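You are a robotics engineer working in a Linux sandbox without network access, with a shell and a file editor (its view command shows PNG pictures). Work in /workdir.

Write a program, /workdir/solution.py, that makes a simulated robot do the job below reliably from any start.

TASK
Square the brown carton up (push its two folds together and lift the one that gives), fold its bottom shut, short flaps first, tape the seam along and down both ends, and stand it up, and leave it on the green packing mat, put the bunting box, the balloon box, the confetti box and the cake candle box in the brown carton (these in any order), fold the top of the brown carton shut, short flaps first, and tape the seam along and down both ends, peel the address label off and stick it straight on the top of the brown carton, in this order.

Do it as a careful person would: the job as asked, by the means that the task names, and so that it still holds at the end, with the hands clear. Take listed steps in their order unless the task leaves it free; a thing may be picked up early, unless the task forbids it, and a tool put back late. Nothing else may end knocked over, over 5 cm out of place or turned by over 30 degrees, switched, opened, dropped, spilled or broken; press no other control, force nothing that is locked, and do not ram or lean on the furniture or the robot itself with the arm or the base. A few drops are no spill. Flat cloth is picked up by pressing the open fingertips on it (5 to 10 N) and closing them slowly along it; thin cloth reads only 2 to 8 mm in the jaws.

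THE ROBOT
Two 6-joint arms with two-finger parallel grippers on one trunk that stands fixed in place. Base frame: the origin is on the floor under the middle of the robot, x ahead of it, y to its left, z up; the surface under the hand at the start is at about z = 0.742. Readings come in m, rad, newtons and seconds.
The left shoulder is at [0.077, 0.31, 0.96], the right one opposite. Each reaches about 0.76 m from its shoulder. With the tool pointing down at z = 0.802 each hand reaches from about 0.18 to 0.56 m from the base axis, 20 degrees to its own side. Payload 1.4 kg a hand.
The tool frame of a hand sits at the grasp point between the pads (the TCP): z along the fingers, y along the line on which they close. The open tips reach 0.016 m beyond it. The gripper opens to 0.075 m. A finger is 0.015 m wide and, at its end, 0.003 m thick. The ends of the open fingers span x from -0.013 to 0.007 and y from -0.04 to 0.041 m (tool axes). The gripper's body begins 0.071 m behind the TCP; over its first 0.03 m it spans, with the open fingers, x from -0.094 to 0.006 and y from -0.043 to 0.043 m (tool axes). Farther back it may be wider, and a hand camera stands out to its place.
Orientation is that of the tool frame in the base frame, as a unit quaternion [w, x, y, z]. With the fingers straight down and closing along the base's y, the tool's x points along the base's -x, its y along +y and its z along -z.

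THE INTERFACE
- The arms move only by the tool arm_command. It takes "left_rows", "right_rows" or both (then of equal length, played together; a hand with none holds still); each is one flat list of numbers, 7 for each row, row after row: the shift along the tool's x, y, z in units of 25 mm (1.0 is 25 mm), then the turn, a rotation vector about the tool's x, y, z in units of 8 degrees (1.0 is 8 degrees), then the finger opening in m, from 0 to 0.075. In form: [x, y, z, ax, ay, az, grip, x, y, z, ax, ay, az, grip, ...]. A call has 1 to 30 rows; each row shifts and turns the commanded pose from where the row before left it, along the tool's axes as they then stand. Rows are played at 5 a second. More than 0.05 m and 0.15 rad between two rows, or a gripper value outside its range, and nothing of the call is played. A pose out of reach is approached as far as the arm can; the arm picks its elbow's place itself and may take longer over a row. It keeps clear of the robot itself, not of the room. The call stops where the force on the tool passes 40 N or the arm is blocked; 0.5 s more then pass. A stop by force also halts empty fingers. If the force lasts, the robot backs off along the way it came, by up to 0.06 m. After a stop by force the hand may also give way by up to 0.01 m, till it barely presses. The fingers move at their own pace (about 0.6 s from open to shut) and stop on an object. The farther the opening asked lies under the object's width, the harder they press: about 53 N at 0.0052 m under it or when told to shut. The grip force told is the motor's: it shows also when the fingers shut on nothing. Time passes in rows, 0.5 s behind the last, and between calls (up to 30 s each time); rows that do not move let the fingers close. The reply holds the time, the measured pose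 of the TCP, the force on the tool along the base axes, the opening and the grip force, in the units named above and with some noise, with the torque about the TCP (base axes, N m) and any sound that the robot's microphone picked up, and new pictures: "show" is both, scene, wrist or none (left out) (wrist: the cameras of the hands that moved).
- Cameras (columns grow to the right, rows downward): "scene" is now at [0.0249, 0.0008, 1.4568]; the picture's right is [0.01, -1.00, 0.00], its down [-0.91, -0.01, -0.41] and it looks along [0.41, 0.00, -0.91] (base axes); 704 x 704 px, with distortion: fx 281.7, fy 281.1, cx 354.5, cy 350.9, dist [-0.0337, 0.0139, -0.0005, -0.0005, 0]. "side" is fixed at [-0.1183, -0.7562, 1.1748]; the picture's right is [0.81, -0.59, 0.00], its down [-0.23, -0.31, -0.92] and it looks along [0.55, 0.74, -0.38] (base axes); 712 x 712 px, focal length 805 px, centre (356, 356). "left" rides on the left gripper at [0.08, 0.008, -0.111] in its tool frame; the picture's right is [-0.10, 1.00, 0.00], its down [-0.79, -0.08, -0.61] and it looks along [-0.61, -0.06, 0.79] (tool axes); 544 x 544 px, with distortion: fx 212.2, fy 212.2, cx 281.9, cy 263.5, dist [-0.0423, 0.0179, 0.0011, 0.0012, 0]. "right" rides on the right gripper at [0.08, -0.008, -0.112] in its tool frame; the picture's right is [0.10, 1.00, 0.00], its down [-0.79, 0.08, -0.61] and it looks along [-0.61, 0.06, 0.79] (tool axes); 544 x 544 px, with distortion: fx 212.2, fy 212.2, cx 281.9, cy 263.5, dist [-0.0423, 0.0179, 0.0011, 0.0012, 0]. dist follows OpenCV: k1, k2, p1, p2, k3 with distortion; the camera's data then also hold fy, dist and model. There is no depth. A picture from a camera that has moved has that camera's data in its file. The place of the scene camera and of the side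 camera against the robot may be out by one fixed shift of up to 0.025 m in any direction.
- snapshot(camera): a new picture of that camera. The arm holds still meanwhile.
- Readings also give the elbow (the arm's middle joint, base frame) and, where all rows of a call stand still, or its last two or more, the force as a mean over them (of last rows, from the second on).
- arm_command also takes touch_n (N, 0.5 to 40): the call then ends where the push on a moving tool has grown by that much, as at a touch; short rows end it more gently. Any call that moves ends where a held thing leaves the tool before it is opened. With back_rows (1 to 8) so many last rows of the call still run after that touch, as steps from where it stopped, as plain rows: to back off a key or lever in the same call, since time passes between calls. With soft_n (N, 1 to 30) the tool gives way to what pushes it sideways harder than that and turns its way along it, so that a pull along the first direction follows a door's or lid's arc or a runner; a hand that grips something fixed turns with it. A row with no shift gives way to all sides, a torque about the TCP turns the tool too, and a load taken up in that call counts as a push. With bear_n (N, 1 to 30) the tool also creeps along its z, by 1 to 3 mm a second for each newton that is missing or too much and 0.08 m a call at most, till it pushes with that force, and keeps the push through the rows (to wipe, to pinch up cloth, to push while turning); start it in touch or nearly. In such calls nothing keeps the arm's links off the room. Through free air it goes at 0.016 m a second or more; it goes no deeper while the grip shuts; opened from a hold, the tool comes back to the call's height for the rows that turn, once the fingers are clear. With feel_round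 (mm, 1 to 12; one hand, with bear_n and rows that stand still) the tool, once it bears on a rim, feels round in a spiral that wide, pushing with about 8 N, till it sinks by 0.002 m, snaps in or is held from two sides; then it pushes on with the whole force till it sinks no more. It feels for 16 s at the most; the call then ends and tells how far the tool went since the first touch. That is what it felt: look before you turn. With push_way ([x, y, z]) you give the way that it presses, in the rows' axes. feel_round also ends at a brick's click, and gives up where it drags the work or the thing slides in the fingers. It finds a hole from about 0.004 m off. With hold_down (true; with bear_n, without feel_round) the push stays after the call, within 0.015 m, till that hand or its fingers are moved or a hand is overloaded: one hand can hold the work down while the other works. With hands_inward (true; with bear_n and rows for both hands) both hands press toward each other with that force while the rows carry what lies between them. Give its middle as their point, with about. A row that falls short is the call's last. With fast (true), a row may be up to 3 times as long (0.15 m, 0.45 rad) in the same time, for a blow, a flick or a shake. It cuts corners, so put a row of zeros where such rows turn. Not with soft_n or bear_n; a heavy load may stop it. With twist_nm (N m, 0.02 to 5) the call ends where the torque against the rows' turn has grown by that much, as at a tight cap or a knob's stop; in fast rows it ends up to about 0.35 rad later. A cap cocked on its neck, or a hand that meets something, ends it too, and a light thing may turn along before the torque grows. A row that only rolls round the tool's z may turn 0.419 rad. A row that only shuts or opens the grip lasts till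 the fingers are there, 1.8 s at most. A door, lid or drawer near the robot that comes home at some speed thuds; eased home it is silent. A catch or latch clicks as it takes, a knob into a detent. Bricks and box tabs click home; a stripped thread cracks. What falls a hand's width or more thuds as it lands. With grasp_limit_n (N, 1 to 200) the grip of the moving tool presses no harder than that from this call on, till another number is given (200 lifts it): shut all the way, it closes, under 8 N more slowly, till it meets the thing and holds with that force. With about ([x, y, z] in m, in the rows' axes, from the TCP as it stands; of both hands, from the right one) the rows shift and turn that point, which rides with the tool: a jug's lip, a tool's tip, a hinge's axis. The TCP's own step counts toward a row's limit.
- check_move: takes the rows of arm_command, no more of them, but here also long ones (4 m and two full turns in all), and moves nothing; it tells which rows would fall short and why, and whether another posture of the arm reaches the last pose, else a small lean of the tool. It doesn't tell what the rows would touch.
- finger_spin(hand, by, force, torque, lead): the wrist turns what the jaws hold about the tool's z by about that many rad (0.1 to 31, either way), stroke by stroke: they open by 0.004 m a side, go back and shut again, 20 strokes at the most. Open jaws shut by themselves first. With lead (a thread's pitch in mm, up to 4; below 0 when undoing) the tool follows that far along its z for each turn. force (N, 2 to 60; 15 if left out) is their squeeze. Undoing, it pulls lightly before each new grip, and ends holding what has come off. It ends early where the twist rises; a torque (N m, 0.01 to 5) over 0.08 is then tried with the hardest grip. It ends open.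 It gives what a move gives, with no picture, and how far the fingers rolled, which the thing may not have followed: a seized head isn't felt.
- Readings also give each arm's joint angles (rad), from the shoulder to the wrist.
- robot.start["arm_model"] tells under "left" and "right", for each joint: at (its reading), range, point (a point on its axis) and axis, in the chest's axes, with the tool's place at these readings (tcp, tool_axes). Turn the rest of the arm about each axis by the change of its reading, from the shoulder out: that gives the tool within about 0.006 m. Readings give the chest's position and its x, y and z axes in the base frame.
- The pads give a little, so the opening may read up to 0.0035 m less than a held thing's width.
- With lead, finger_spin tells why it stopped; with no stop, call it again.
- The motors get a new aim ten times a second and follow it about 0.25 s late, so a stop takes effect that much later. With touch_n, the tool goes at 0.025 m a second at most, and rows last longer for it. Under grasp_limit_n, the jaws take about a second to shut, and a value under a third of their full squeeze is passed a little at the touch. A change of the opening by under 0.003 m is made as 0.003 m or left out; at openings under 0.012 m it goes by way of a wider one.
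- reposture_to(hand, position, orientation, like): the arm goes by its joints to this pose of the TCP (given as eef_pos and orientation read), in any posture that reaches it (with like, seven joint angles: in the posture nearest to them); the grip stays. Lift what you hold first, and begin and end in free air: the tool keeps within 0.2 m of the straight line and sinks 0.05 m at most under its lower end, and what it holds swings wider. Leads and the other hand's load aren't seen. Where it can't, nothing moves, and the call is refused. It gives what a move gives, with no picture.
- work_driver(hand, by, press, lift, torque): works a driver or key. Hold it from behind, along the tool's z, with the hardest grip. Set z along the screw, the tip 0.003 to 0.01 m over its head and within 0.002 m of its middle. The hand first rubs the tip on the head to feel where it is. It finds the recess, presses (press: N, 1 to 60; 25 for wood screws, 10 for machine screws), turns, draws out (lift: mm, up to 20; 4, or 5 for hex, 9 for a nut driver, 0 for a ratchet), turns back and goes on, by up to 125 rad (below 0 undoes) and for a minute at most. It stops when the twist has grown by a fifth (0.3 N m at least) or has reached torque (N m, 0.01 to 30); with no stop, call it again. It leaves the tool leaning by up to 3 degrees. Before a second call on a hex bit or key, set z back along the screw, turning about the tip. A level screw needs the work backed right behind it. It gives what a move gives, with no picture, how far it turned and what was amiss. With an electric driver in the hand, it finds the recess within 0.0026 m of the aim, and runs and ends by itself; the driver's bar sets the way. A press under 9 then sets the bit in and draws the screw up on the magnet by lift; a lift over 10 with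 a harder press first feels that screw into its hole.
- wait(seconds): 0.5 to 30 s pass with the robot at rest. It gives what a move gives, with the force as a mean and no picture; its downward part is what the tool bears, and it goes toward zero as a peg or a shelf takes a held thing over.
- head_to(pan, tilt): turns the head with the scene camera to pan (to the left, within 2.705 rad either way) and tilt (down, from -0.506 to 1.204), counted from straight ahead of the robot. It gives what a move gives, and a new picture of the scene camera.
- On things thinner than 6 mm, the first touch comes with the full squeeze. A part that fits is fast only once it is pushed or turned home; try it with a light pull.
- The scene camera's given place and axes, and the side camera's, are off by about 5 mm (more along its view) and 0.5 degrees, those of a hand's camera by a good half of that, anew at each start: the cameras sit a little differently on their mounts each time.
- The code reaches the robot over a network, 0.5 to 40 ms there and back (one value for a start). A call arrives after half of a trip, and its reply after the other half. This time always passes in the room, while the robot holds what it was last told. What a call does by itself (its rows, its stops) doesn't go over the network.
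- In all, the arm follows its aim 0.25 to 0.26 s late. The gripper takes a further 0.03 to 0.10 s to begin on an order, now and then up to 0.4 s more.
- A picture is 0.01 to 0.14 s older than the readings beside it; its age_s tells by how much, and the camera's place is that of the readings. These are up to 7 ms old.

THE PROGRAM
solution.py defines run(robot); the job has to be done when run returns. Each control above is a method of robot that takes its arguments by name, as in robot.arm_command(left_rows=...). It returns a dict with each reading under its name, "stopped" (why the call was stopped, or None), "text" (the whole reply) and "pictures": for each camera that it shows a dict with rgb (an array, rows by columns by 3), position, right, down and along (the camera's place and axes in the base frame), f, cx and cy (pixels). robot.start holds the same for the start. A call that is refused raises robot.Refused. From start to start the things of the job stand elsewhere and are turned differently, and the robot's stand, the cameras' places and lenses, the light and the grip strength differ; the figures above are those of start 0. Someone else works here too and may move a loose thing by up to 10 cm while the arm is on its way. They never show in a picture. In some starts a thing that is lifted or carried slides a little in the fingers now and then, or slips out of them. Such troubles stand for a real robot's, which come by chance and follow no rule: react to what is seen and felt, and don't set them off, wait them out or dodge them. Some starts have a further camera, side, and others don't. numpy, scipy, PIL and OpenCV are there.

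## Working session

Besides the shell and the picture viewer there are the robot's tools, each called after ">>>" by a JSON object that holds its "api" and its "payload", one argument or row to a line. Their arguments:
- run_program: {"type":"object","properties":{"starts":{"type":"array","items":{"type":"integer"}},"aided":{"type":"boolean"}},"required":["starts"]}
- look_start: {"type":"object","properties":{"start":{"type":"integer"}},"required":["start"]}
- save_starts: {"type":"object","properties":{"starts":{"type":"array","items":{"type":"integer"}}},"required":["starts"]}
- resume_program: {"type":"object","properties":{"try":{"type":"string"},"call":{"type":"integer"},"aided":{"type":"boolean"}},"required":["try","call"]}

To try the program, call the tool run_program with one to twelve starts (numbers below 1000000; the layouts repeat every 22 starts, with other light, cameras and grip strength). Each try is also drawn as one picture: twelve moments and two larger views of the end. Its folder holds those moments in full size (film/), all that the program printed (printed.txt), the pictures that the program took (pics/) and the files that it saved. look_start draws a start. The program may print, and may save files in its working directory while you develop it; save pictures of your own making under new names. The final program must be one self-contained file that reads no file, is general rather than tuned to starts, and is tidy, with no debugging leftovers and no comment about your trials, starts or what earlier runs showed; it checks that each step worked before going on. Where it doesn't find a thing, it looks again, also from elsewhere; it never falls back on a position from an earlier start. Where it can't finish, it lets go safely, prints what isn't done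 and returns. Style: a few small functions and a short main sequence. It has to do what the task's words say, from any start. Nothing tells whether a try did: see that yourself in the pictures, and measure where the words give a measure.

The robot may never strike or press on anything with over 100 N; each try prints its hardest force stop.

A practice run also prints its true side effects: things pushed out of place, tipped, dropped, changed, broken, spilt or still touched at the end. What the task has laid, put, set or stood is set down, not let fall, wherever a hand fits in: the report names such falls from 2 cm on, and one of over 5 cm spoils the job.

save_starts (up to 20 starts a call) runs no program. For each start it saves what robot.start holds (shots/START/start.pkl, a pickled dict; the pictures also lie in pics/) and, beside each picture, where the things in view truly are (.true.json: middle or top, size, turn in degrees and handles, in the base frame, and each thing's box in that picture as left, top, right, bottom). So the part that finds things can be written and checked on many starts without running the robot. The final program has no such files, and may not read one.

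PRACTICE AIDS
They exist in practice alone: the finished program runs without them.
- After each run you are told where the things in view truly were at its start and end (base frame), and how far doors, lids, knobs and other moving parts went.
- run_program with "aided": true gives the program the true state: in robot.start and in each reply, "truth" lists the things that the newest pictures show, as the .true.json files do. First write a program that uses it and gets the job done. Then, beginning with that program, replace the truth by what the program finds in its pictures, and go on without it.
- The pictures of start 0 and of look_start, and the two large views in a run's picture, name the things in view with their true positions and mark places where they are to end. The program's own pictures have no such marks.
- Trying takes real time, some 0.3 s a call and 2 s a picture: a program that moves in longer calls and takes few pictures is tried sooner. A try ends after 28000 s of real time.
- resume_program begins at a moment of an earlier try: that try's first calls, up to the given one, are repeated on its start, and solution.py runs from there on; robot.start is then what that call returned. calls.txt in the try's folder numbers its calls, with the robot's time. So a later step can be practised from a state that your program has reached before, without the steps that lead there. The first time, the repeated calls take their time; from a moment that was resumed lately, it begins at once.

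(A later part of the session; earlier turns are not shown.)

```bash
cd /workdir; grep -h "TRIAL" runs/106_*/log.txt | cut -d' ' -f1,2 | sort | uniq -c; for s in 1 11; do grep -A14 Traceback runs/106_start$s/log.txt | tail -8; done; for s in 0 3 4 18 19; do echo "=== $s"; sed -n '/TRIAL/,$p' runs/106_start$s/log.txt | grep -v "cp \|guess\|chi\|refind" | sed 's/array(//g; s/np.float64//g' | cut -c1-190 | head -48; done
```

```text
      6 TRIAL FAILED
     30 TRIAL drop
     24 TRIAL ok
  File "solution.py", line 2623, in trials
    rig.move({right:[raised(lying,0.1)[:2]]},speed=0.1)
    ~~~~~~~~^^^^^^^^^^^^^^^^^^^^^^^^^^^^^^^^^^^^^^^^^^^
  File "solution.py", line 2547, in move
    if not STEP or n<8 or DRY: return _move(rig,paths,**o)
                                      ~~~~~^^^^^^^^^^^^^^^
  File "solution.py", line 433, in move
    self.play({hand: track + track[-1:] * rest for hand, track in tracks.items()}, **options)
  File "solution.py", line 2623, in trials
    rig.move({right:[raised(lying,0.1)[:2]]},speed=0.1)
    ~~~~~~~~^^^^^^^^^^^^^^^^^^^^^^^^^^^^^^^^^^^^^^^^^^^
  File "solution.py", line 2547, in move
    if not STEP or n<8 or DRY: return _move(rig,paths,**o)
                                      ~~~~~^^^^^^^^^^^^^^^
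  File "solution.py", line 433, in move
    self.play({hand: track + track[-1:] * rest for hand, track in tracks.items()}, **options)
=== 0
TRIAL drop 0 0.71
[88] C [0.411, -0.052, 0.747] y-62.0 t2
[91] C [0.411, -0.052, 0.747] y-62.0 t2
[94] C [0.411, -0.052, 0.747] y-62.0 t2
   GUN step pic 95 true None | own (0, [ 0.586, -0.264,  0.769]), -107)
> move_gun
   choose right -0.000 [ 0.147  0.478 -0.866] [-0.254 -0.828 -0.5  ] blk15/ball0@0 -0.000, blk13/ball1@0 0.004, J6@1 0.018
   choose right -0.000 [ 0.147  0.478 -0.866] [-0.254 -0.828 -0.5  ] blk15/ball0@0 -0.000, blk13/ball1@0 0.004, J6@1 0.018
> carry_gun
   wrist gun 0.61 best 0.62 at -4 open 0.050 [ 0. -1.  8.]
[110] C [0.411, -0.052, 0.746] y-62.0 t1
   GUN step pic 111 true ([0.494, -0.424, 0.769], -84.0, 0, [[0.467, -0.333, 0.769]]) | own (0, [ 0.49 , -0.422,  0.769]), -83)
TRIAL ok
   wrist gun 0.84 best 0.88 at 4 open 0.050 [2. 3. 0.]
TRIAL drop 1 0.81
[124] C [0.391, -0.047, 0.747] y-57.0 t2 rB=1
   GUN step pic 125 true None | own (0, [ 0.601, -0.202,  0.769]), -119)
> move_gun
   choose right -0.994 [ 0.245  0.436 -0.866] [-0.424 -0.755 -0.5  ] reach@2 -0.994, blk3/ball1@0 -0.002, blk15/ball0@0 0.012
   choose right -0.994 [ 0.245  0.436 -0.866] [-0.424 -0.755 -0.5  ] reach@2 -0.994, blk3/ball1@0 -0.002, J6@1 0.005
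> drag_gun
   drag gun [ -80.    -138.564    0.   ]
[131] C [0.391, -0.047, 0.747] y-57.0 t2 rB=1
   GUN step pic 132 true ([0.535, -0.329, 0.769], -109.0, 0, [[0.548, -0.235, 0.769]]) | own (0, [ 0.53 , -0.327,  0.769]), -107)
> move_gun
   choose right -0.000 [ 0.147  0.478 -0.866] [-0.255 -0.828 -0.5  ] blk8/ball0@0 -0.000, blk7/ball0@0 0.004, J6@1 0.018
   choose right -0.000 [ 0.147  0.478 -0.866] [-0.255 -0.828 -0.5  ] blk8/ball0@0 -0.000, blk7/ball0@0 0.004, J6@1 0.018
> carry_gun
   wrist gun 0.83 best 0.90 at 4 open 0.050 [0. 6. 0.]
[148] C [0.39, -0.051, 0.746] y-55.0 t1 rB=1
   GUN step pic 149 true ([0.494, -0.423, 0.769], -85.0, 0, [[0.469, -0.332, 0.769]]) | own (0, [ 0.49 , -0.422,  0.769]), -84)
TRIAL ok
   wrist gun 0.81 best 0.87 at 4 open 0.050 [1. 4. 0.]
TRIAL drop 2 0.98
[162] C [0.39, -0.05, 0.747] y-55.0 t2
   GUN step pic 163 true None | own (270, [ 0.549, -0.243,  0.789]), 99)
> move_gun
> carry_gun
   wrist gun 0.42 best 0.46 at 8 open 0.058 [ 5. -8. 10.]
PRINT the gun has moved: looking again
!! trouble the gun has moved ['recover', 'g', 'move_gun', 'g', 'carry_gun', 'take_gun', 'reach_for']
[172] C [0.39, -0.05, 0.747] y-55.0 t2
   GUN step pic 173 true None | own (270, [ 0.549, -0.243,  0.789]), 99)
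> move_gun
> carry_gun
   wrist gun 0.43 best 0.45 at 8 open 0.058 [ 5. -8. 10.]
PRINT the gun has moved: looking again
!! trouble the gun has moved ['recover', 'g', 'move_gun', 'g', 'carry_gun', 'take_gun', 'reach_for']
=== 3
TRIAL drop 0 0.57
[93] C [0.445, 0.087, 0.746] y-63.0 t1
   GUN step pic 94 true None | own (0, [ 0.537, -0.23 ,  0.769]), -131)
> move_gun
   choose right -0.000 [ 0.33   0.376 -0.866] [-0.571 -0.651 -0.5  ] blk8/ball0@0 -0.000, blk7/ball0@0 0.003, J6@1 0.018
   choose right 0.003 [ 0.226  0.257 -0.94 ] [-0.62  -0.706 -0.342] blk8/ball0@0 0.003, blk7/ball0@0 0.005, reach@2 0.029
> carry_gun
   wrist gun 0.84 best 0.84 at 0 open 0.036 [-1.  3.  0.]
[112] C [0.445, 0.087, 0.744] y-63.0 t0
   GUN step pic 113 true ([0.487, -0.421, 0.769], -86.0, 0, [[0.463, -0.329, 0.769]]) | own (0, [ 0.491, -0.422,  0.769]), -85)
TRIAL ok
   wrist gun 0.79 best 0.89 at -4 open 0.050 [-2. -4.  0.]
TRIAL drop 1 0.82
[127] C [0.445, 0.087, 0.746] y-63.0 t1
   GUN step pic 128 true None | own (0, [ 0.557, -0.202,  0.769]), -124)
> move_gun
   choose right -0.000 [ 0.278  0.416 -0.866] [-0.481 -0.72  -0.5  ] blk8/ball0@0 -0.000, blk7/ball0@0 0.004, J6@1 0.018
   choose right -0.000 [ 0.278  0.416 -0.866] [-0.481 -0.72  -0.5  ] blk8/ball0@0 -0.000, blk7/ball0@0 0.004, J6@1 0.018
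> carry_gun
   wrist gun 0.89 best 0.89 at 0 open 0.050 [-1.  4.  0.]
[145] C [0.445, 0.087, 0.744] y-63.0 t0
   GUN step pic 146 true ([0.488, -0.42, 0.769], -85.0, 0, [[0.463, -0.328, 0.769]]) | own (0, [ 0.491, -0.422,  0.769]), -85)
TRIAL ok
   wrist gun 0.81 best 0.87 at -4 open 0.050 [-3. -3.  0.]
TRIAL drop 2 0.91
[160] C [0.445, 0.087, 0.744] y-63.0 t0
   GUN step pic 161 true None | own (270, [ 0.685, -0.239,  0.789]), -165)
> move_gun
   choose right -2.513 [ 0.134  0.037 -0.99 ] [-0.955 -0.263 -0.139] reach@2 -2.513, J6@3 -1.160
> drag_gun
   drag gun [-150.351  -54.723    0.   ]
[167] C [0.445, 0.087, 0.744] y-63.0 t0
   GUN step pic 168 true None | own (270, [ 0.535, -0.293,  0.789]), -165)
> move_gun
   choose right -1.302 [ 0.134  0.037 -0.99 ] [-0.955 -0.263 -0.139] reach@2 -1.302, J6@3 -1.160
> drag_gun
   drag gun [ -60.    -103.923    0.   ]
[173] C [0.445, 0.087, 0.744] y-63.0 t0
   GUN step pic 174 true None | own (270, [ 0.475, -0.397,  0.789]), -165)
> move_gun
   choose right -1.000 [ 0.134  0.037 -0.99 ] [-0.955 -0.263 -0.139] J6@3 -0.979, reach@2 0.019
> drag_gun
   drag gun [-30.642 -25.712   0.   ]
[179] C [0.445, 0.087, 0.744] y-63.0 t0
   GUN step pic 180 true None | own (270, [ 0.444, -0.423,  0.789]), -165)
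> move_gun
> carry_gun
   wrist gun 0.00 best 0.00 at -12 open 0.058 [-290. -117. -113.]
=== 4
TRIAL drop 0 0.91
[118] C [0.532, 0.177, 0.744] y-97.0 t0
   GUN step pic 119 true None | own (0, [ 0.744, -0.266,  0.769]), 128)
> move_gun
   choose right -2.329 [ 0.306 -0.396 -0.866] [-0.529  0.685 -0.5  ] reach@2 -2.329, blk5/ball2@1 -0.001, J6@1 0.022
   choose right -2.329 [ 0.306 -0.396 -0.866] [-0.529  0.685 -0.5  ] reach@2 -2.329
> drag_gun
   drag gun [-150.351  -54.723    0.   ]
[125] C [0.532, 0.177, 0.744] y-97.0 t0
   GUN step pic 126 true None | own (0, [ 0.624, -0.29 ,  0.769]), 144)
> move_gun
   choose right -1.330 [ 0.407 -0.291 -0.866] [-0.705  0.503 -0.5  ] reach@2 -1.330, blk5/ball2@1 -0.001, J6@1 0.022
   choose right -1.330 [ 0.407 -0.291 -0.866] [-0.705  0.503 -0.5  ] reach@2 -1.330
> drag_gun
   drag gun [-91.925  77.135   0.   ]
[131] C [0.532, 0.177, 0.744] y-97.0 t0
   GUN step pic 132 true None | own (0, [ 0.548, -0.259,  0.769]), 133)
> move_gun
   choose right -0.001 [ 0.342 -0.365 -0.866] [-0.592  0.632 -0.5  ] blk5/ball2@1 -0.001, J6@1 0.022, blk4/ball4@1 0.028
> carry_gun
   wrist gun 0.87 best 0.88 at -2 open 0.036 [-2.  1.  0.]
   [140] stop: stopped in row 4 (right hand): the held thing left the tool; the commanded pose is now the measured one
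PRINT a move was stopped: looking again
!! trouble a move was stopped ['recover', 'g', 'move_gun', 'g', 'carry_gun', 'move', 'move', 'play', 'play']
[147] C [0.532, 0.177, 0.744] y-97.0 t0
   GUN step pic 148 true None | own (0, [ 0.546, -0.259,  0.769]), 136)
> set_aside balloon box
   wrist balloon box 0.80 best 0.84 at 4 open 0.063 [-1.  0.  0.]
[163] C [0.532, 0.177, 0.744] y-97.0 t0
   GUN step pic 164 true None | own (0, [ 0.546, -0.259,  0.769]), 136)
> move_gun
> carry_gun
   wrist gun 0.85 best 0.90 at -4 open 0.050 [-2.  2.  0.]
[183] C [0.532, 0.177, 0.744] y-97.0 t0
   GUN step pic 184 true ([0.55, -0.427, 0.769], -86.0, 0, [[0.525, -0.335, 0.769]]) | own (0, [ 0.545, -0.427,  0.769]), -84)
TRIAL ok
   wrist gun 0.84 best 0.89 at 4 open 0.050 [1. 5. 0.]
TRIAL drop 1 0.52
[197] C [0.532, 0.177, 0.744] y-97.0 t0
   GUN step pic 198 true None | own (0, [ 0.593, -0.319,  0.769]), -113)
> set_aside confetti box
> drag confetti box
PRINT there is no room for the right hand: looking again
!! trouble there is no room for the right hand ['recover', 'make_room', 'g', 'set_aside', 'g', 'drag', 'choose']
[200] C [0.532, 0.177, 0.744] y-97.0 t0
   GUN step pic 201 true None | own (0, [ 0.593, -0.319,  0.769]), -113)
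> move_gun
> carry_gun
=== 18
TRIAL drop 0 0.82
[76] C [0.413, -0.004, 0.744] y-1.0 t0
   GUN step pic 77 true None | own (180, [ 0.697, -0.35 ,  0.767]), -83)
> move_gun
   choose right -2.013 [ 0.057 -0.497 -0.866] [-0.099  0.86  -0.5  ] reach@2 -2.013, J4@3 -2.009
> drag_gun
   drag gun [-150.351  -54.723    0.   ]
[83] C [0.413, -0.004, 0.744] y-1.0 t0
   GUN step pic 84 true None | own (180, [ 0.701, -0.349,  0.767]), -82)
> move_gun
   choose right -2.021 [ 0.086 -0.637 -0.766] [-0.103  0.759 -0.643] reach@2 -2.021, J4@3 -2.006
> drag_gun
   drag gun [-150.351  -54.723    0.   ]
[90] C [0.413, -0.004, 0.744] y-1.0 t0
   GUN step pic 91 true None | own (180, [ 0.707, -0.346,  0.767]), -80)
> move_gun
   choose right -2.015 [ 0.107 -0.634 -0.766] [-0.127  0.755 -0.643] reach@2 -2.015, J4@3 -2.006
> drag_gun
   drag gun [-150.351  -54.723    0.   ]
   [93] stop: stopped in row 16 (right hand): the force on the tool passed its limit at 40 N (the readings are from after the stop); the commanded pose is now the m
PRINT a move was stopped: looking again
!! trouble a move was stopped ['recover', 'g', 'move_gun', 'g', 'drag_gun', 'move', 'move', 'play', 'play']
[100] C [0.413, -0.004, 0.744] y-1.0 t0
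   GUN step pic 101 true None | own (180, [ 0.707, -0.346,  0.767]), -80)
> move_gun
   choose right -2.015 [ 0.107 -0.634 -0.766] [-0.127  0.755 -0.643] reach@2 -2.015, J4@3 -2.006
> drag_gun
   drag gun [-150.351  -54.723    0.   ]
[107] C [0.413, -0.004, 0.744] y-1.0 t0
   GUN step pic 108 true None | own (180, [ 0.709, -0.344,  0.767]), -79)
> move_gun
   choose right -1.998 [ 0.122 -0.631 -0.766] [-0.146  0.752 -0.643] reach@2 -1.998, J4@3 -1.978
> drag_gun
   drag gun [-150.351  -54.723    0.   ]
[114] C [0.413, -0.004, 0.744] y-1.0 t0
   GUN step pic 115 true None | own (180, [ 0.714, -0.342,  0.767]), -77)
> move_gun
   choose right -1.986 [ 0.142 -0.627 -0.766] [-0.169  0.747 -0.643] reach@2 -1.986, J4@3 -1.978
> drag_gun
   drag gun [-150.351  -54.723    0.   ]
   [117] stop: stopped in row 18 (right hand): the force on the tool passed its limit at 40 N (the readings are from after the stop); the commanded pose is now the m
PRINT a move was stopped: looking again
!! trouble a move was stopped ['recover', 'g', 'move_gun', 'g', 'drag_gun', 'move', 'move', 'play', 'play']
[124] C [0.413, -0.004, 0.744] y-1.0 t0
   GUN step pic 125 true None | own (180, [ 0.714, -0.342,  0.767]), -77)
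> move_gun
   choose right -1.986 [ 0.142 -0.627 -0.766] [-0.169  0.747 -0.643] reach@2 -1.986, J4@3 -1.978
> drag_gun
=== 19
TRIAL drop 0 0.87
[91] C [0.382, 0.151, 0.761] y-59.0 t5 lT=-1 lwall=2
   GUN step pic 92 true None | own (0, [ 0.682, -0.282,  0.769]), 162)
> move_gun
   choose right -1.662 [ 0.475 -0.156 -0.866] [-0.823  0.271 -0.5  ] reach@2 -1.662, J6@1 0.017
   choose right -1.662 [ 0.475 -0.156 -0.866] [-0.823  0.271 -0.5  ] reach@2 -1.662, J6@1 0.017
> drag_gun
   drag gun [-150.351  -54.723    0.   ]
[98] C [0.382, 0.151, 0.761] y-59.0 t5 lT=-1 lwall=2
   GUN step pic 99 true None | own (0, [ 0.667, -0.307,  0.769]), 149)
> move_gun
   choose right -1.569 [ 0.428 -0.259 -0.866] [-0.741  0.448 -0.5  ] reach@2 -1.569, J6@1 0.017
   choose right -1.569 [ 0.428 -0.259 -0.866] [-0.741  0.448 -0.5  ] reach@2 -1.569, J6@1 0.017
> drag_gun
   drag gun [-160.    0.    0.]
[105] C [0.382, 0.151, 0.761] y-59.0 t5 lT=-1 lwall=2
   GUN step pic 106 true ([0.513, -0.346, 0.77], 102.0, 1, [[0.549, -0.434, 0.768]]) | own (0, [ 0.514, -0.345,  0.769]), 102)
> move_gun
> carry_gun
   wrist gun 0.52 best 0.62 at -4 open 0.050 [-1.  1.  1.]
[122] C [0.382, 0.151, 0.761] y-59.0 t5 lT=-1 lwall=2
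   GUN step pic 123 true ([0.5, -0.42, 0.769], -85.0, 0, [[0.474, -0.329, 0.769]]) | own (0, [ 0.497, -0.421,  0.769]), -84)
TRIAL ok
   wrist gun 0.86 best 0.86 at 2 open 0.050 [-1.  3.  0.]
TRIAL drop 1 0.92
[136] C [0.382, 0.151, 0.761] y-59.0 t5 lT=-1 lwall=2
   GUN step pic 137 true None | own (270, [ 0.62 , -0.268,  0.789]), -134)
> move_gun
   choose right -1.749 [ 0.097  0.1   -0.99 ] [-0.691 -0.71  -0.139] reach@2 -1.749, J6@3 -1.162
> drag_gun
   drag gun [-122.567 -102.846    0.   ]
[143] C [0.382, 0.151, 0.761] y-59.0 t5 lT=-1 lwall=2
   GUN step pic 144 true ([0.581, -0.311, 0.817], -145.0, 90, [[0.644, -0.267, 0.873]]) | own (270, [ 0.498, -0.371,  0.789]), -134)
> move_gun
> carry_gun
   [146] stop: stopped in row 2 (right hand): the force on the tool passed its limit at 40 N (the readings are from after the stop); the commanded pose is now the me
PRINT a move was stopped: looking again
!! trouble a move was stopped ['recover', 'g', 'move_gun', 'g', 'carry_gun', 'take_gun', 'reach_for', 'settle', 'move', 'move', 'play', 'play']
[153] C [0.382, 0.151, 0.761] y-59.0 t5 lT=-1 lwall=2
   GUN step pic 154 true None | own (180, [ 0.617, -0.379,  0.767]), 175)
> move_gun
   choose right -1.144 [ 0.498 -0.042 -0.866] [-0.863  0.073 -0.5  ] reach@2 -1.144, J6@3 -1.124
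> drag_gun
   drag gun [-150.351   54.723    0.   ]
[160] C [0.382, 0.151, 0.761] y-59.0 t5 lT=-1 lwall=2
   GUN step pic 161 true ([0.487, -0.331, 0.769], 178.0, 180, [[0.58, -0.351, 0.769]]) | own (180, [ 0.489, -0.334,  0.767]), 177)
> move_gun
   choose right 0.001 [ 0.499 -0.028 -0.866] [-0.865  0.049 -0.5  ] table/ball16@1 0.001, J6@3 0.012
```

```bash
cd /workdir && wc -l src/*.py && cat src/j_gun.py
```

```text
   171 src/a_geom.py
   125 src/b_cam.py
   245 src/c_move.py
   205 src/d_plan.py
   101 src/e_carton.py
   264 src/f_see.py
   198 src/f_watch.py
    70 src/g_handle.py
   148 src/h_square.py
   169 src/i_flaps.py
   236 src/j_gun.py
   169 src/k_boxes.py
    86 src/l_label.py
   199 src/m_job.py
   165 src/z_dev.py
  2551 total


# ---------------------------------------------------------------- the tape gun

ROLLER, GUN_CENTRE, GUN_WEIGHT = V(0.1415, -0.0505, 0), V(0.02, -0.005, 0), 3.9
ROLL, END, DEPTH = 0.012, LONG / 2 + BOARD, 0.055  # the roller's radius, the seam's half length, the tape's way down a wall
AIMS = (0.003, 0.01, -0.005)  # how far aside of the seam the first strip and any further ones are aimed
GUN = np.array([(f, -0.0175, 0, 0.019) for f in (-0.138, -0.11, -0.08, -0.05, -0.02)]
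               + [(0.04 + 0.03 * np.cos(a), 0.008 + 0.03 * np.sin(a), 0, 0.029) for a in np.arange(8) * np.pi / 4]
               + [(f, l, z, 0.014) for f, l in ((0.1415, -0.0505), (0.115, -0.03)) for z in (-0.014, 0.014)])


def gun_balls(p, R):
    return np.column_stack([p + GUN[:, :3] @ R.T, GUN[:, 3]])


def handle_width(gun):
    return 0.03 if gun.roll % 180 else 0.022


def gun_grips(gun):
    """Ways to grip the handle from above that keep the hand off the rest of the gun, as poses in the gun's own frame."""
    for along, facing, pitch in product((-0.07, -0.09, -0.11), (0, 180), (90, 80, 70, 60, 50)):
        p, R = V(along, HANDLE[1], 0), rot(-gun.roll * DEG * X) @ lean(facing, pitch)
        body = balls("right", (gun.p + gun.R @ p, gun.R @ R), 0.036)
        if min(apart(body, gun_balls(gun.p, gun.R)[5:]), gun.parts[-1].clearance(body)) > 0.002:
            yield p, R


def plan_gun(rig, blocks, grips, places):
    """The right hand's poses as it takes the gun by one of these grips, and as it lays it down at one of these places."""
    hand, gun, around = rig.right, rig.things["gun"], all_but(rig, "gun") + blocks

    def ways(spare):
        for place, (p, R) in product(places, grips):
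            pick, put = ((g.p + g.R @ p, g.R @ R, handle_width(gun) + spare) for g in (gun, place))
            yield [pick, put, raised(pick, 0.06), leaving(put)]

    wide, narrow = (choose(hand, ways(spare), around, enough=0.015) for spare in (0.028, 0.014))
    return (wide if margin(hand, wide, around) > min(0.005, margin(hand, narrow, around) - 0.001) else narrow)[:2]


def take_gun(rig, blocks, pose):
    """Grip the gun's handle at this pose; tells where the hand then sits in the gun's frame."""
    hand, gun = rig.right, rig.things["gun"]
    pick = (pose[0] + reach_for(rig, hand, "gun", pose, blocks), *pose[1:])
    rig.move({hand: [raised(pick, 0.038), pick]}, speed=0.08, rest=1)
    say('   handle', gun.roll, rig.grip(hand, 0.0, grasp_limit_n=200)) if gun.roll else 0  # DEV
    if abs(rig.grip(hand, 0.0, grasp_limit_n=200) - handle_width(gun)) > (0.007 if gun.roll else 0.004):
        raise Failed("the fingers missed the gun's handle")
    p, R = V(*pose[0][:2], hand.pose[0][2]), pose[1]
    del rig.things["gun"]
    hand.hold(gun_balls((gun.p - p) @ R, R.T @ gun.R), GUN_WEIGHT, (gun.p + gun.R @ GUN_CENTRE - p) @ R, pose)
    return (p - gun.p) @ gun.R, gun.R.T @ R


def red_in_hand(rig):
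    """The largest red patch that the right hand's camera sees."""
    view = View(Camera(rig.call("snapshot", camera="right")["pictures"]["right"]))
    patch = view.patch("red", True)
    return ~view.bare if patch is None else patch


def check_seat(rig, seat):
    """Make sure that the hand's camera still sees the gun's hub where it saw it first."""
    now = red_in_hand(rig)
    say('   seat %.3f' % ((now & seat).sum() / max(1, (now | seat).sum())), seat.sum(), now.sum())  # DEV
    if (now & seat).sum() <= 0.9 * (now | seat).sum():
        raise Failed("the gun has slid in the fingers")


def gun_room(rig, gun, blocks):
    """The room between the gun, if it lay so, and the other things or the table's edges."""
    body = gun_balls(gun.p, gun.R)
    edge = (V(0.38, 0.7) - abs(body[:, :2] - rig.mat[:2] - (0.15, 0))).min()
    return min(edge, *[block.clearance(body) for block in all_but(rig, "gun") + blocks])


def stopovers(rig, blocks, goal):
    """Free places near goal where the gun can be laid on its way there, rolled on toward its right side."""
    roll = {0: 0, 90: 40, 180: 258, 270: 320}[rig.things["gun"].roll]
    places = [lying_gun(goal.handle + V(x, y, 0), goal.yaw + turn * DEG, roll) for turn in sorted(range(-150, 181, 30), key=abs)
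              for x, y in product((0, 0.05, -0.05, 0.1, 0.15), (0, 0.05, -0.05, 0.1, -0.1))]
    return [place for place in places if gun_room(rig, place, blocks) > 0.025]


def drag_gun(rig, carton):
    """Draw the gun, with the fingertips on its roll of tape, till its handle is easier to reach."""
    gun, hand, blocks = rig.things["gun"], rig.right, carton.blocks()
    tape = gun.p + TAPE @ gun.R.T
    spot, least = V(*tape.mean(0)[:2], tape[:, 2].max() + 0.002), min(gun_room(rig, gun, blocks), 0.008) - 0.002
    steps = [length * level(heading * DEG) for length in (0.04, 0.08, 0.12, 0.16) for heading in range(0, 360, 20)]
    steps = [step for step in steps if all(gun_room(rig, Gun(gun.p + step * t, gun.R), blocks) > least for t in (0.25, 0.5, 0.75, 1))]
    steps.sort(key=lambda step: np.linalg.norm((gun.handle + step)[:2] - (0.45, -0.36)))
    path = choose(hand, (dragging(spot, step, R, 11) for step in steps[:8] for R in leanings(hand, spot, (70, 55, 40, 30), (0, 30, -30))),
                  all_but(rig, "gun") + blocks, enough=0.012)
    say('   drag gun', (path[3][0] - path[1][0]) * 1000)  # DEV
    rig.travel(hand, path[0], blocks)
    rig.move({hand: path[1:]}, speed=0.05)
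    rig.things["gun"] = Gun(gun.p + path[3][0] - path[1][0], gun.R)
    return carton


def carry_gun(rig, carton, pick, put):
    gun, blocks, turn = rig.things["gun"], carton.blocks(), put[1] @ pick[1].T
    take_gun(rig, blocks, pick)
    rig.move({rig.right: [raised(pick, 0.06)[:2]]}, speed=0.08)
    set_down(rig, rig.right, put, blocks)
    laid = Gun(put[0] + turn @ (gun.p - pick[0]), turn @ gun.R)
    rig.things["gun"] = lying_gun(laid.handle, laid.yaw, laid.roll)
    return carton


def move_gun(rig, carton, goal):
    """Lay the gun like goal or, where no one grip will do for that, bring it a step nearer."""
    gun, blocks = rig.things["gun"], carton.blocks()
    for places in ([] if gun.roll else [goal], stopovers(rig, blocks, goal)):
        try:
            poses = plan_gun(rig, blocks, list(gun_grips(gun)), places)
        except Failed:
            continue
        return carry_gun(rig, carton, *poses)
    return drag_gun(rig, carton)


def gun_pose(grip, roller, s, rise, force=0 * Z):
    """The hand's pose that presses the roller on a point with a force, the handle leading along s and raised by rise degrees."""
    nose, left = -s * np.cos(rise * DEG) - Z * np.sin(rise * DEG), Z * np.cos(rise * DEG) - s * np.sin(rise * DEG)
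    G = np.column_stack([nose, left, cross(nose, left)])
    p = roller + G @ (grip[0] - ROLLER)
    return p, G @ grip[1], 0.0, np.r_[force, cross(roller - p, force)]


def roller_of(hand):
    return hand.body(hand.pose)[-4:-2, :3].mean(0)


class Strip:
    """One run of the held gun over the carton, aimed so far aside of the seam; the left hand holds the carton meanwhile."""

    def __init__(self, rig, carton, aside):
        self.rig, self.carton, self.grip, self.sounds = rig, carton, None, []
        self.s, self.away, self.facing = carton.seam, cross(carton.seam, Z), rig.left.pose[1]
        self.top = carton.top + aside * self.away

    def hold(self, along, force, height=0.004):
        """The left hand's pose with one fingertip on each long flap."""
        return pushing(tips(self.carton.top + along * self.s + height * Z, self.facing, 0.034), -force * Z)

    def roll(self, along, height, rise, onward=0.0, down=0.0):
        """The right hand's pose that has the roller there, pressing onward and down."""
        return gun_pose(self.grip, self.top + along * self.s + height * Z, self.s, rise, onward * self.s - down * Z)

    def stretch(self, *legs, reached=-np.inf):
        """Go these legs, steer the roller back into its lane after each, and note what was heard."""
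        rig, right = self.rig, self.rig.right
        for leg in legs:
            rig.move(leg, speed=0.04)
            right.trim = right.trim - 0.8 * self.away * ((roller_of(right) - self.top) @ self.away)
        self.sounds.append(set(rig.heard))
        rig.heard.clear()
        if (roller_of(right) - self.top) @ self.s < reached - 0.018:
            raise Failed("the roller is stuck")

    def up_first_wall(self):
        rig, right, roll = self.rig, self.rig.right, self.roll
        rig.move({right: [roll(-END - ROLL, -DEPTH, 95), roll(-END - ROLL, -DEPTH, 95, 5.5)]}, speed=0.04, rest=2)
        wall = roller_of(right)
        rig.heard.clear()
        rig.move({right: [roll(-END - ROLL, 0, 90, 5.5), roll(-END - 0.008, 0.01, 88, 3)]}, speed=0.04)
        for height in (0.001, 0.004, 0.007, 0.01):
            rig.move({right: [roll(-END - 0.004, ROLL + height, 86, 1.5), roll(0.016 - END, ROLL + height, 83, 1)]}, speed=0.04)
            if (roller_of(right) - wall) @ self.s > 0.011:
                break
        else:
            raise Failed("the roller doesn't get over the edge")
        rig.heard.discard("snap")
        self.stretch({right: [roll(0.016 - END, ROLL, 83, 1, 3.5), roll(0.026 - END, ROLL, 80, 0.8, 5.5)]}, reached=0.026 - END)

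    def to_middle(self):
        """Roll on to the middle of the seam while the left hand gives way, and then take that hand off."""
        rig, (left, right), roll, hold = self.rig, self.rig.hands, self.roll, self.hold
        self.stretch({right: [roll(-0.065, ROLL, 75, 0, 7)]}, {right: [roll(-0.035, ROLL, 70, 0, 7)], left: [hold(0.055, 9)]},
                     {right: [roll(0, ROLL, 70, 0, 7)], left: [hold(0.095, 9)]}, reached=-0.005)
        rig.move({left: [hold(0.1, 0, 0.01), hold(0.2, 0)]}, speed=0.1)
        rig.travel(left, overhead(left), self.carton.blocks())

    def round_last_edge(self, rise):
        roll = self.roll
        return [roll(END - 0.012, ROLL, rise, 0, 6), roll(END, ROLL, rise, 0, 4.5), roll(END + 0.011, 0.007, rise, 0, 1.5),
                roll(END + ROLL + 0.002, -0.008, rise), *[roll(END + ROLL, -down, rise, -5.5) for down in (0.015, 0.035, DEPTH + 0.005)]]

    def down_last_wall(self):
        """Finish the seam, go down the last wall and tip the gun to cut; tells whether the strip seems whole.

        It does if it was heard to unwind on each stretch, didn't snap on the way, and the roller got far enough down."""
        rig, (left, right), roll, sounds = self.rig, self.rig.hands, self.roll, self.sounds
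        finish = choose(right, [self.round_last_edge(rise) for rise in (22, 27, 32)], list(rig.things.values()), enough=0.02)
        self.stretch({right: [roll(0.03, ROLL, 55, 0, 6.5)]}, {right: [roll(0.062, ROLL, 40, 0, 6.5)]}, {right: finish[:1]},
                     reached=END - 0.012)
        spots = [along * self.s - across * self.away for across in (0.055, 0.062) for along in (0, 0.03, -0.03)]
        release = hold_down(rig, self.carton, spots, finish + [right.command(pose) for pose in finish])
        self.stretch({right: finish[1:-2]})
        self.stretch({right: finish[-2:-1]})
        rig.move({right: finish[-1:]}, speed=0.04)
        whole = ("snap" not in set.union(*sounds) and all("rip" in heard for heard in sounds[:3] + [sounds[4] | rig.heard])
                 and (self.top - roller_of(right))[2] > DEPTH - 0.015)
        say('   strip', whole, sounds, rig.heard, 'last z %.0f' % ((roller_of(right) - self.top)[2] * 1000))  # DEV
        rig.move({right: [roll(END + ROLL + 0.02, -DEPTH, 27)]}, speed=0.04)
        rig.move({left: release}, speed=0.1)
        rig.travel(left, overhead(left), self.carton.blocks())
        rig.move({right: [roll(END + 0.045, -DEPTH - 0.005, 52), roll(END + 0.05, 0.07, 55), roll(0, 0.07, 65)]}, speed=0.1)
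        return whole


def tape(rig, carton, aside):
    """Roll one strip up the right wall, along the seam and down the left wall; the left hand starts on the two long flaps."""
    (left, right), blocks = rig.hands, carton.blocks()
    gun, strip = rig.things["gun"], Strip(rig, carton, aside)
    rig.move({left: [strip.hold(0.08, 9), strip.hold(0, 9), strip.hold(0, 20)]}, speed=0.06)
    lying = plan_gun(rig, blocks, [(HANDLE, lean(180, 90))], [gun])[0]
    strip.grip = take_gun(rig, blocks, lying)
    seat = red_in_hand(rig)
    rig.move({right: [raised(lying, 0.1)[:2]]}, speed=0.1)
    ready = strip.roll(-END - 0.04, -DEPTH, 90)
    rig.travel(right, ready[:3], blocks)
    rig.settle({right: ready}, within=0.002)
    gun_log(rig, carton, aside)  # DEV
    check_seat(rig, seat)
    strip.up_first_wall()
    strip.to_middle()
    gun_log(rig, carton, aside)  # DEV
    rig.whole_strip = strip.down_last_wall()
    set_down(rig, right, lying, blocks)
    rig.things["gun"] = gun
    return carton
```

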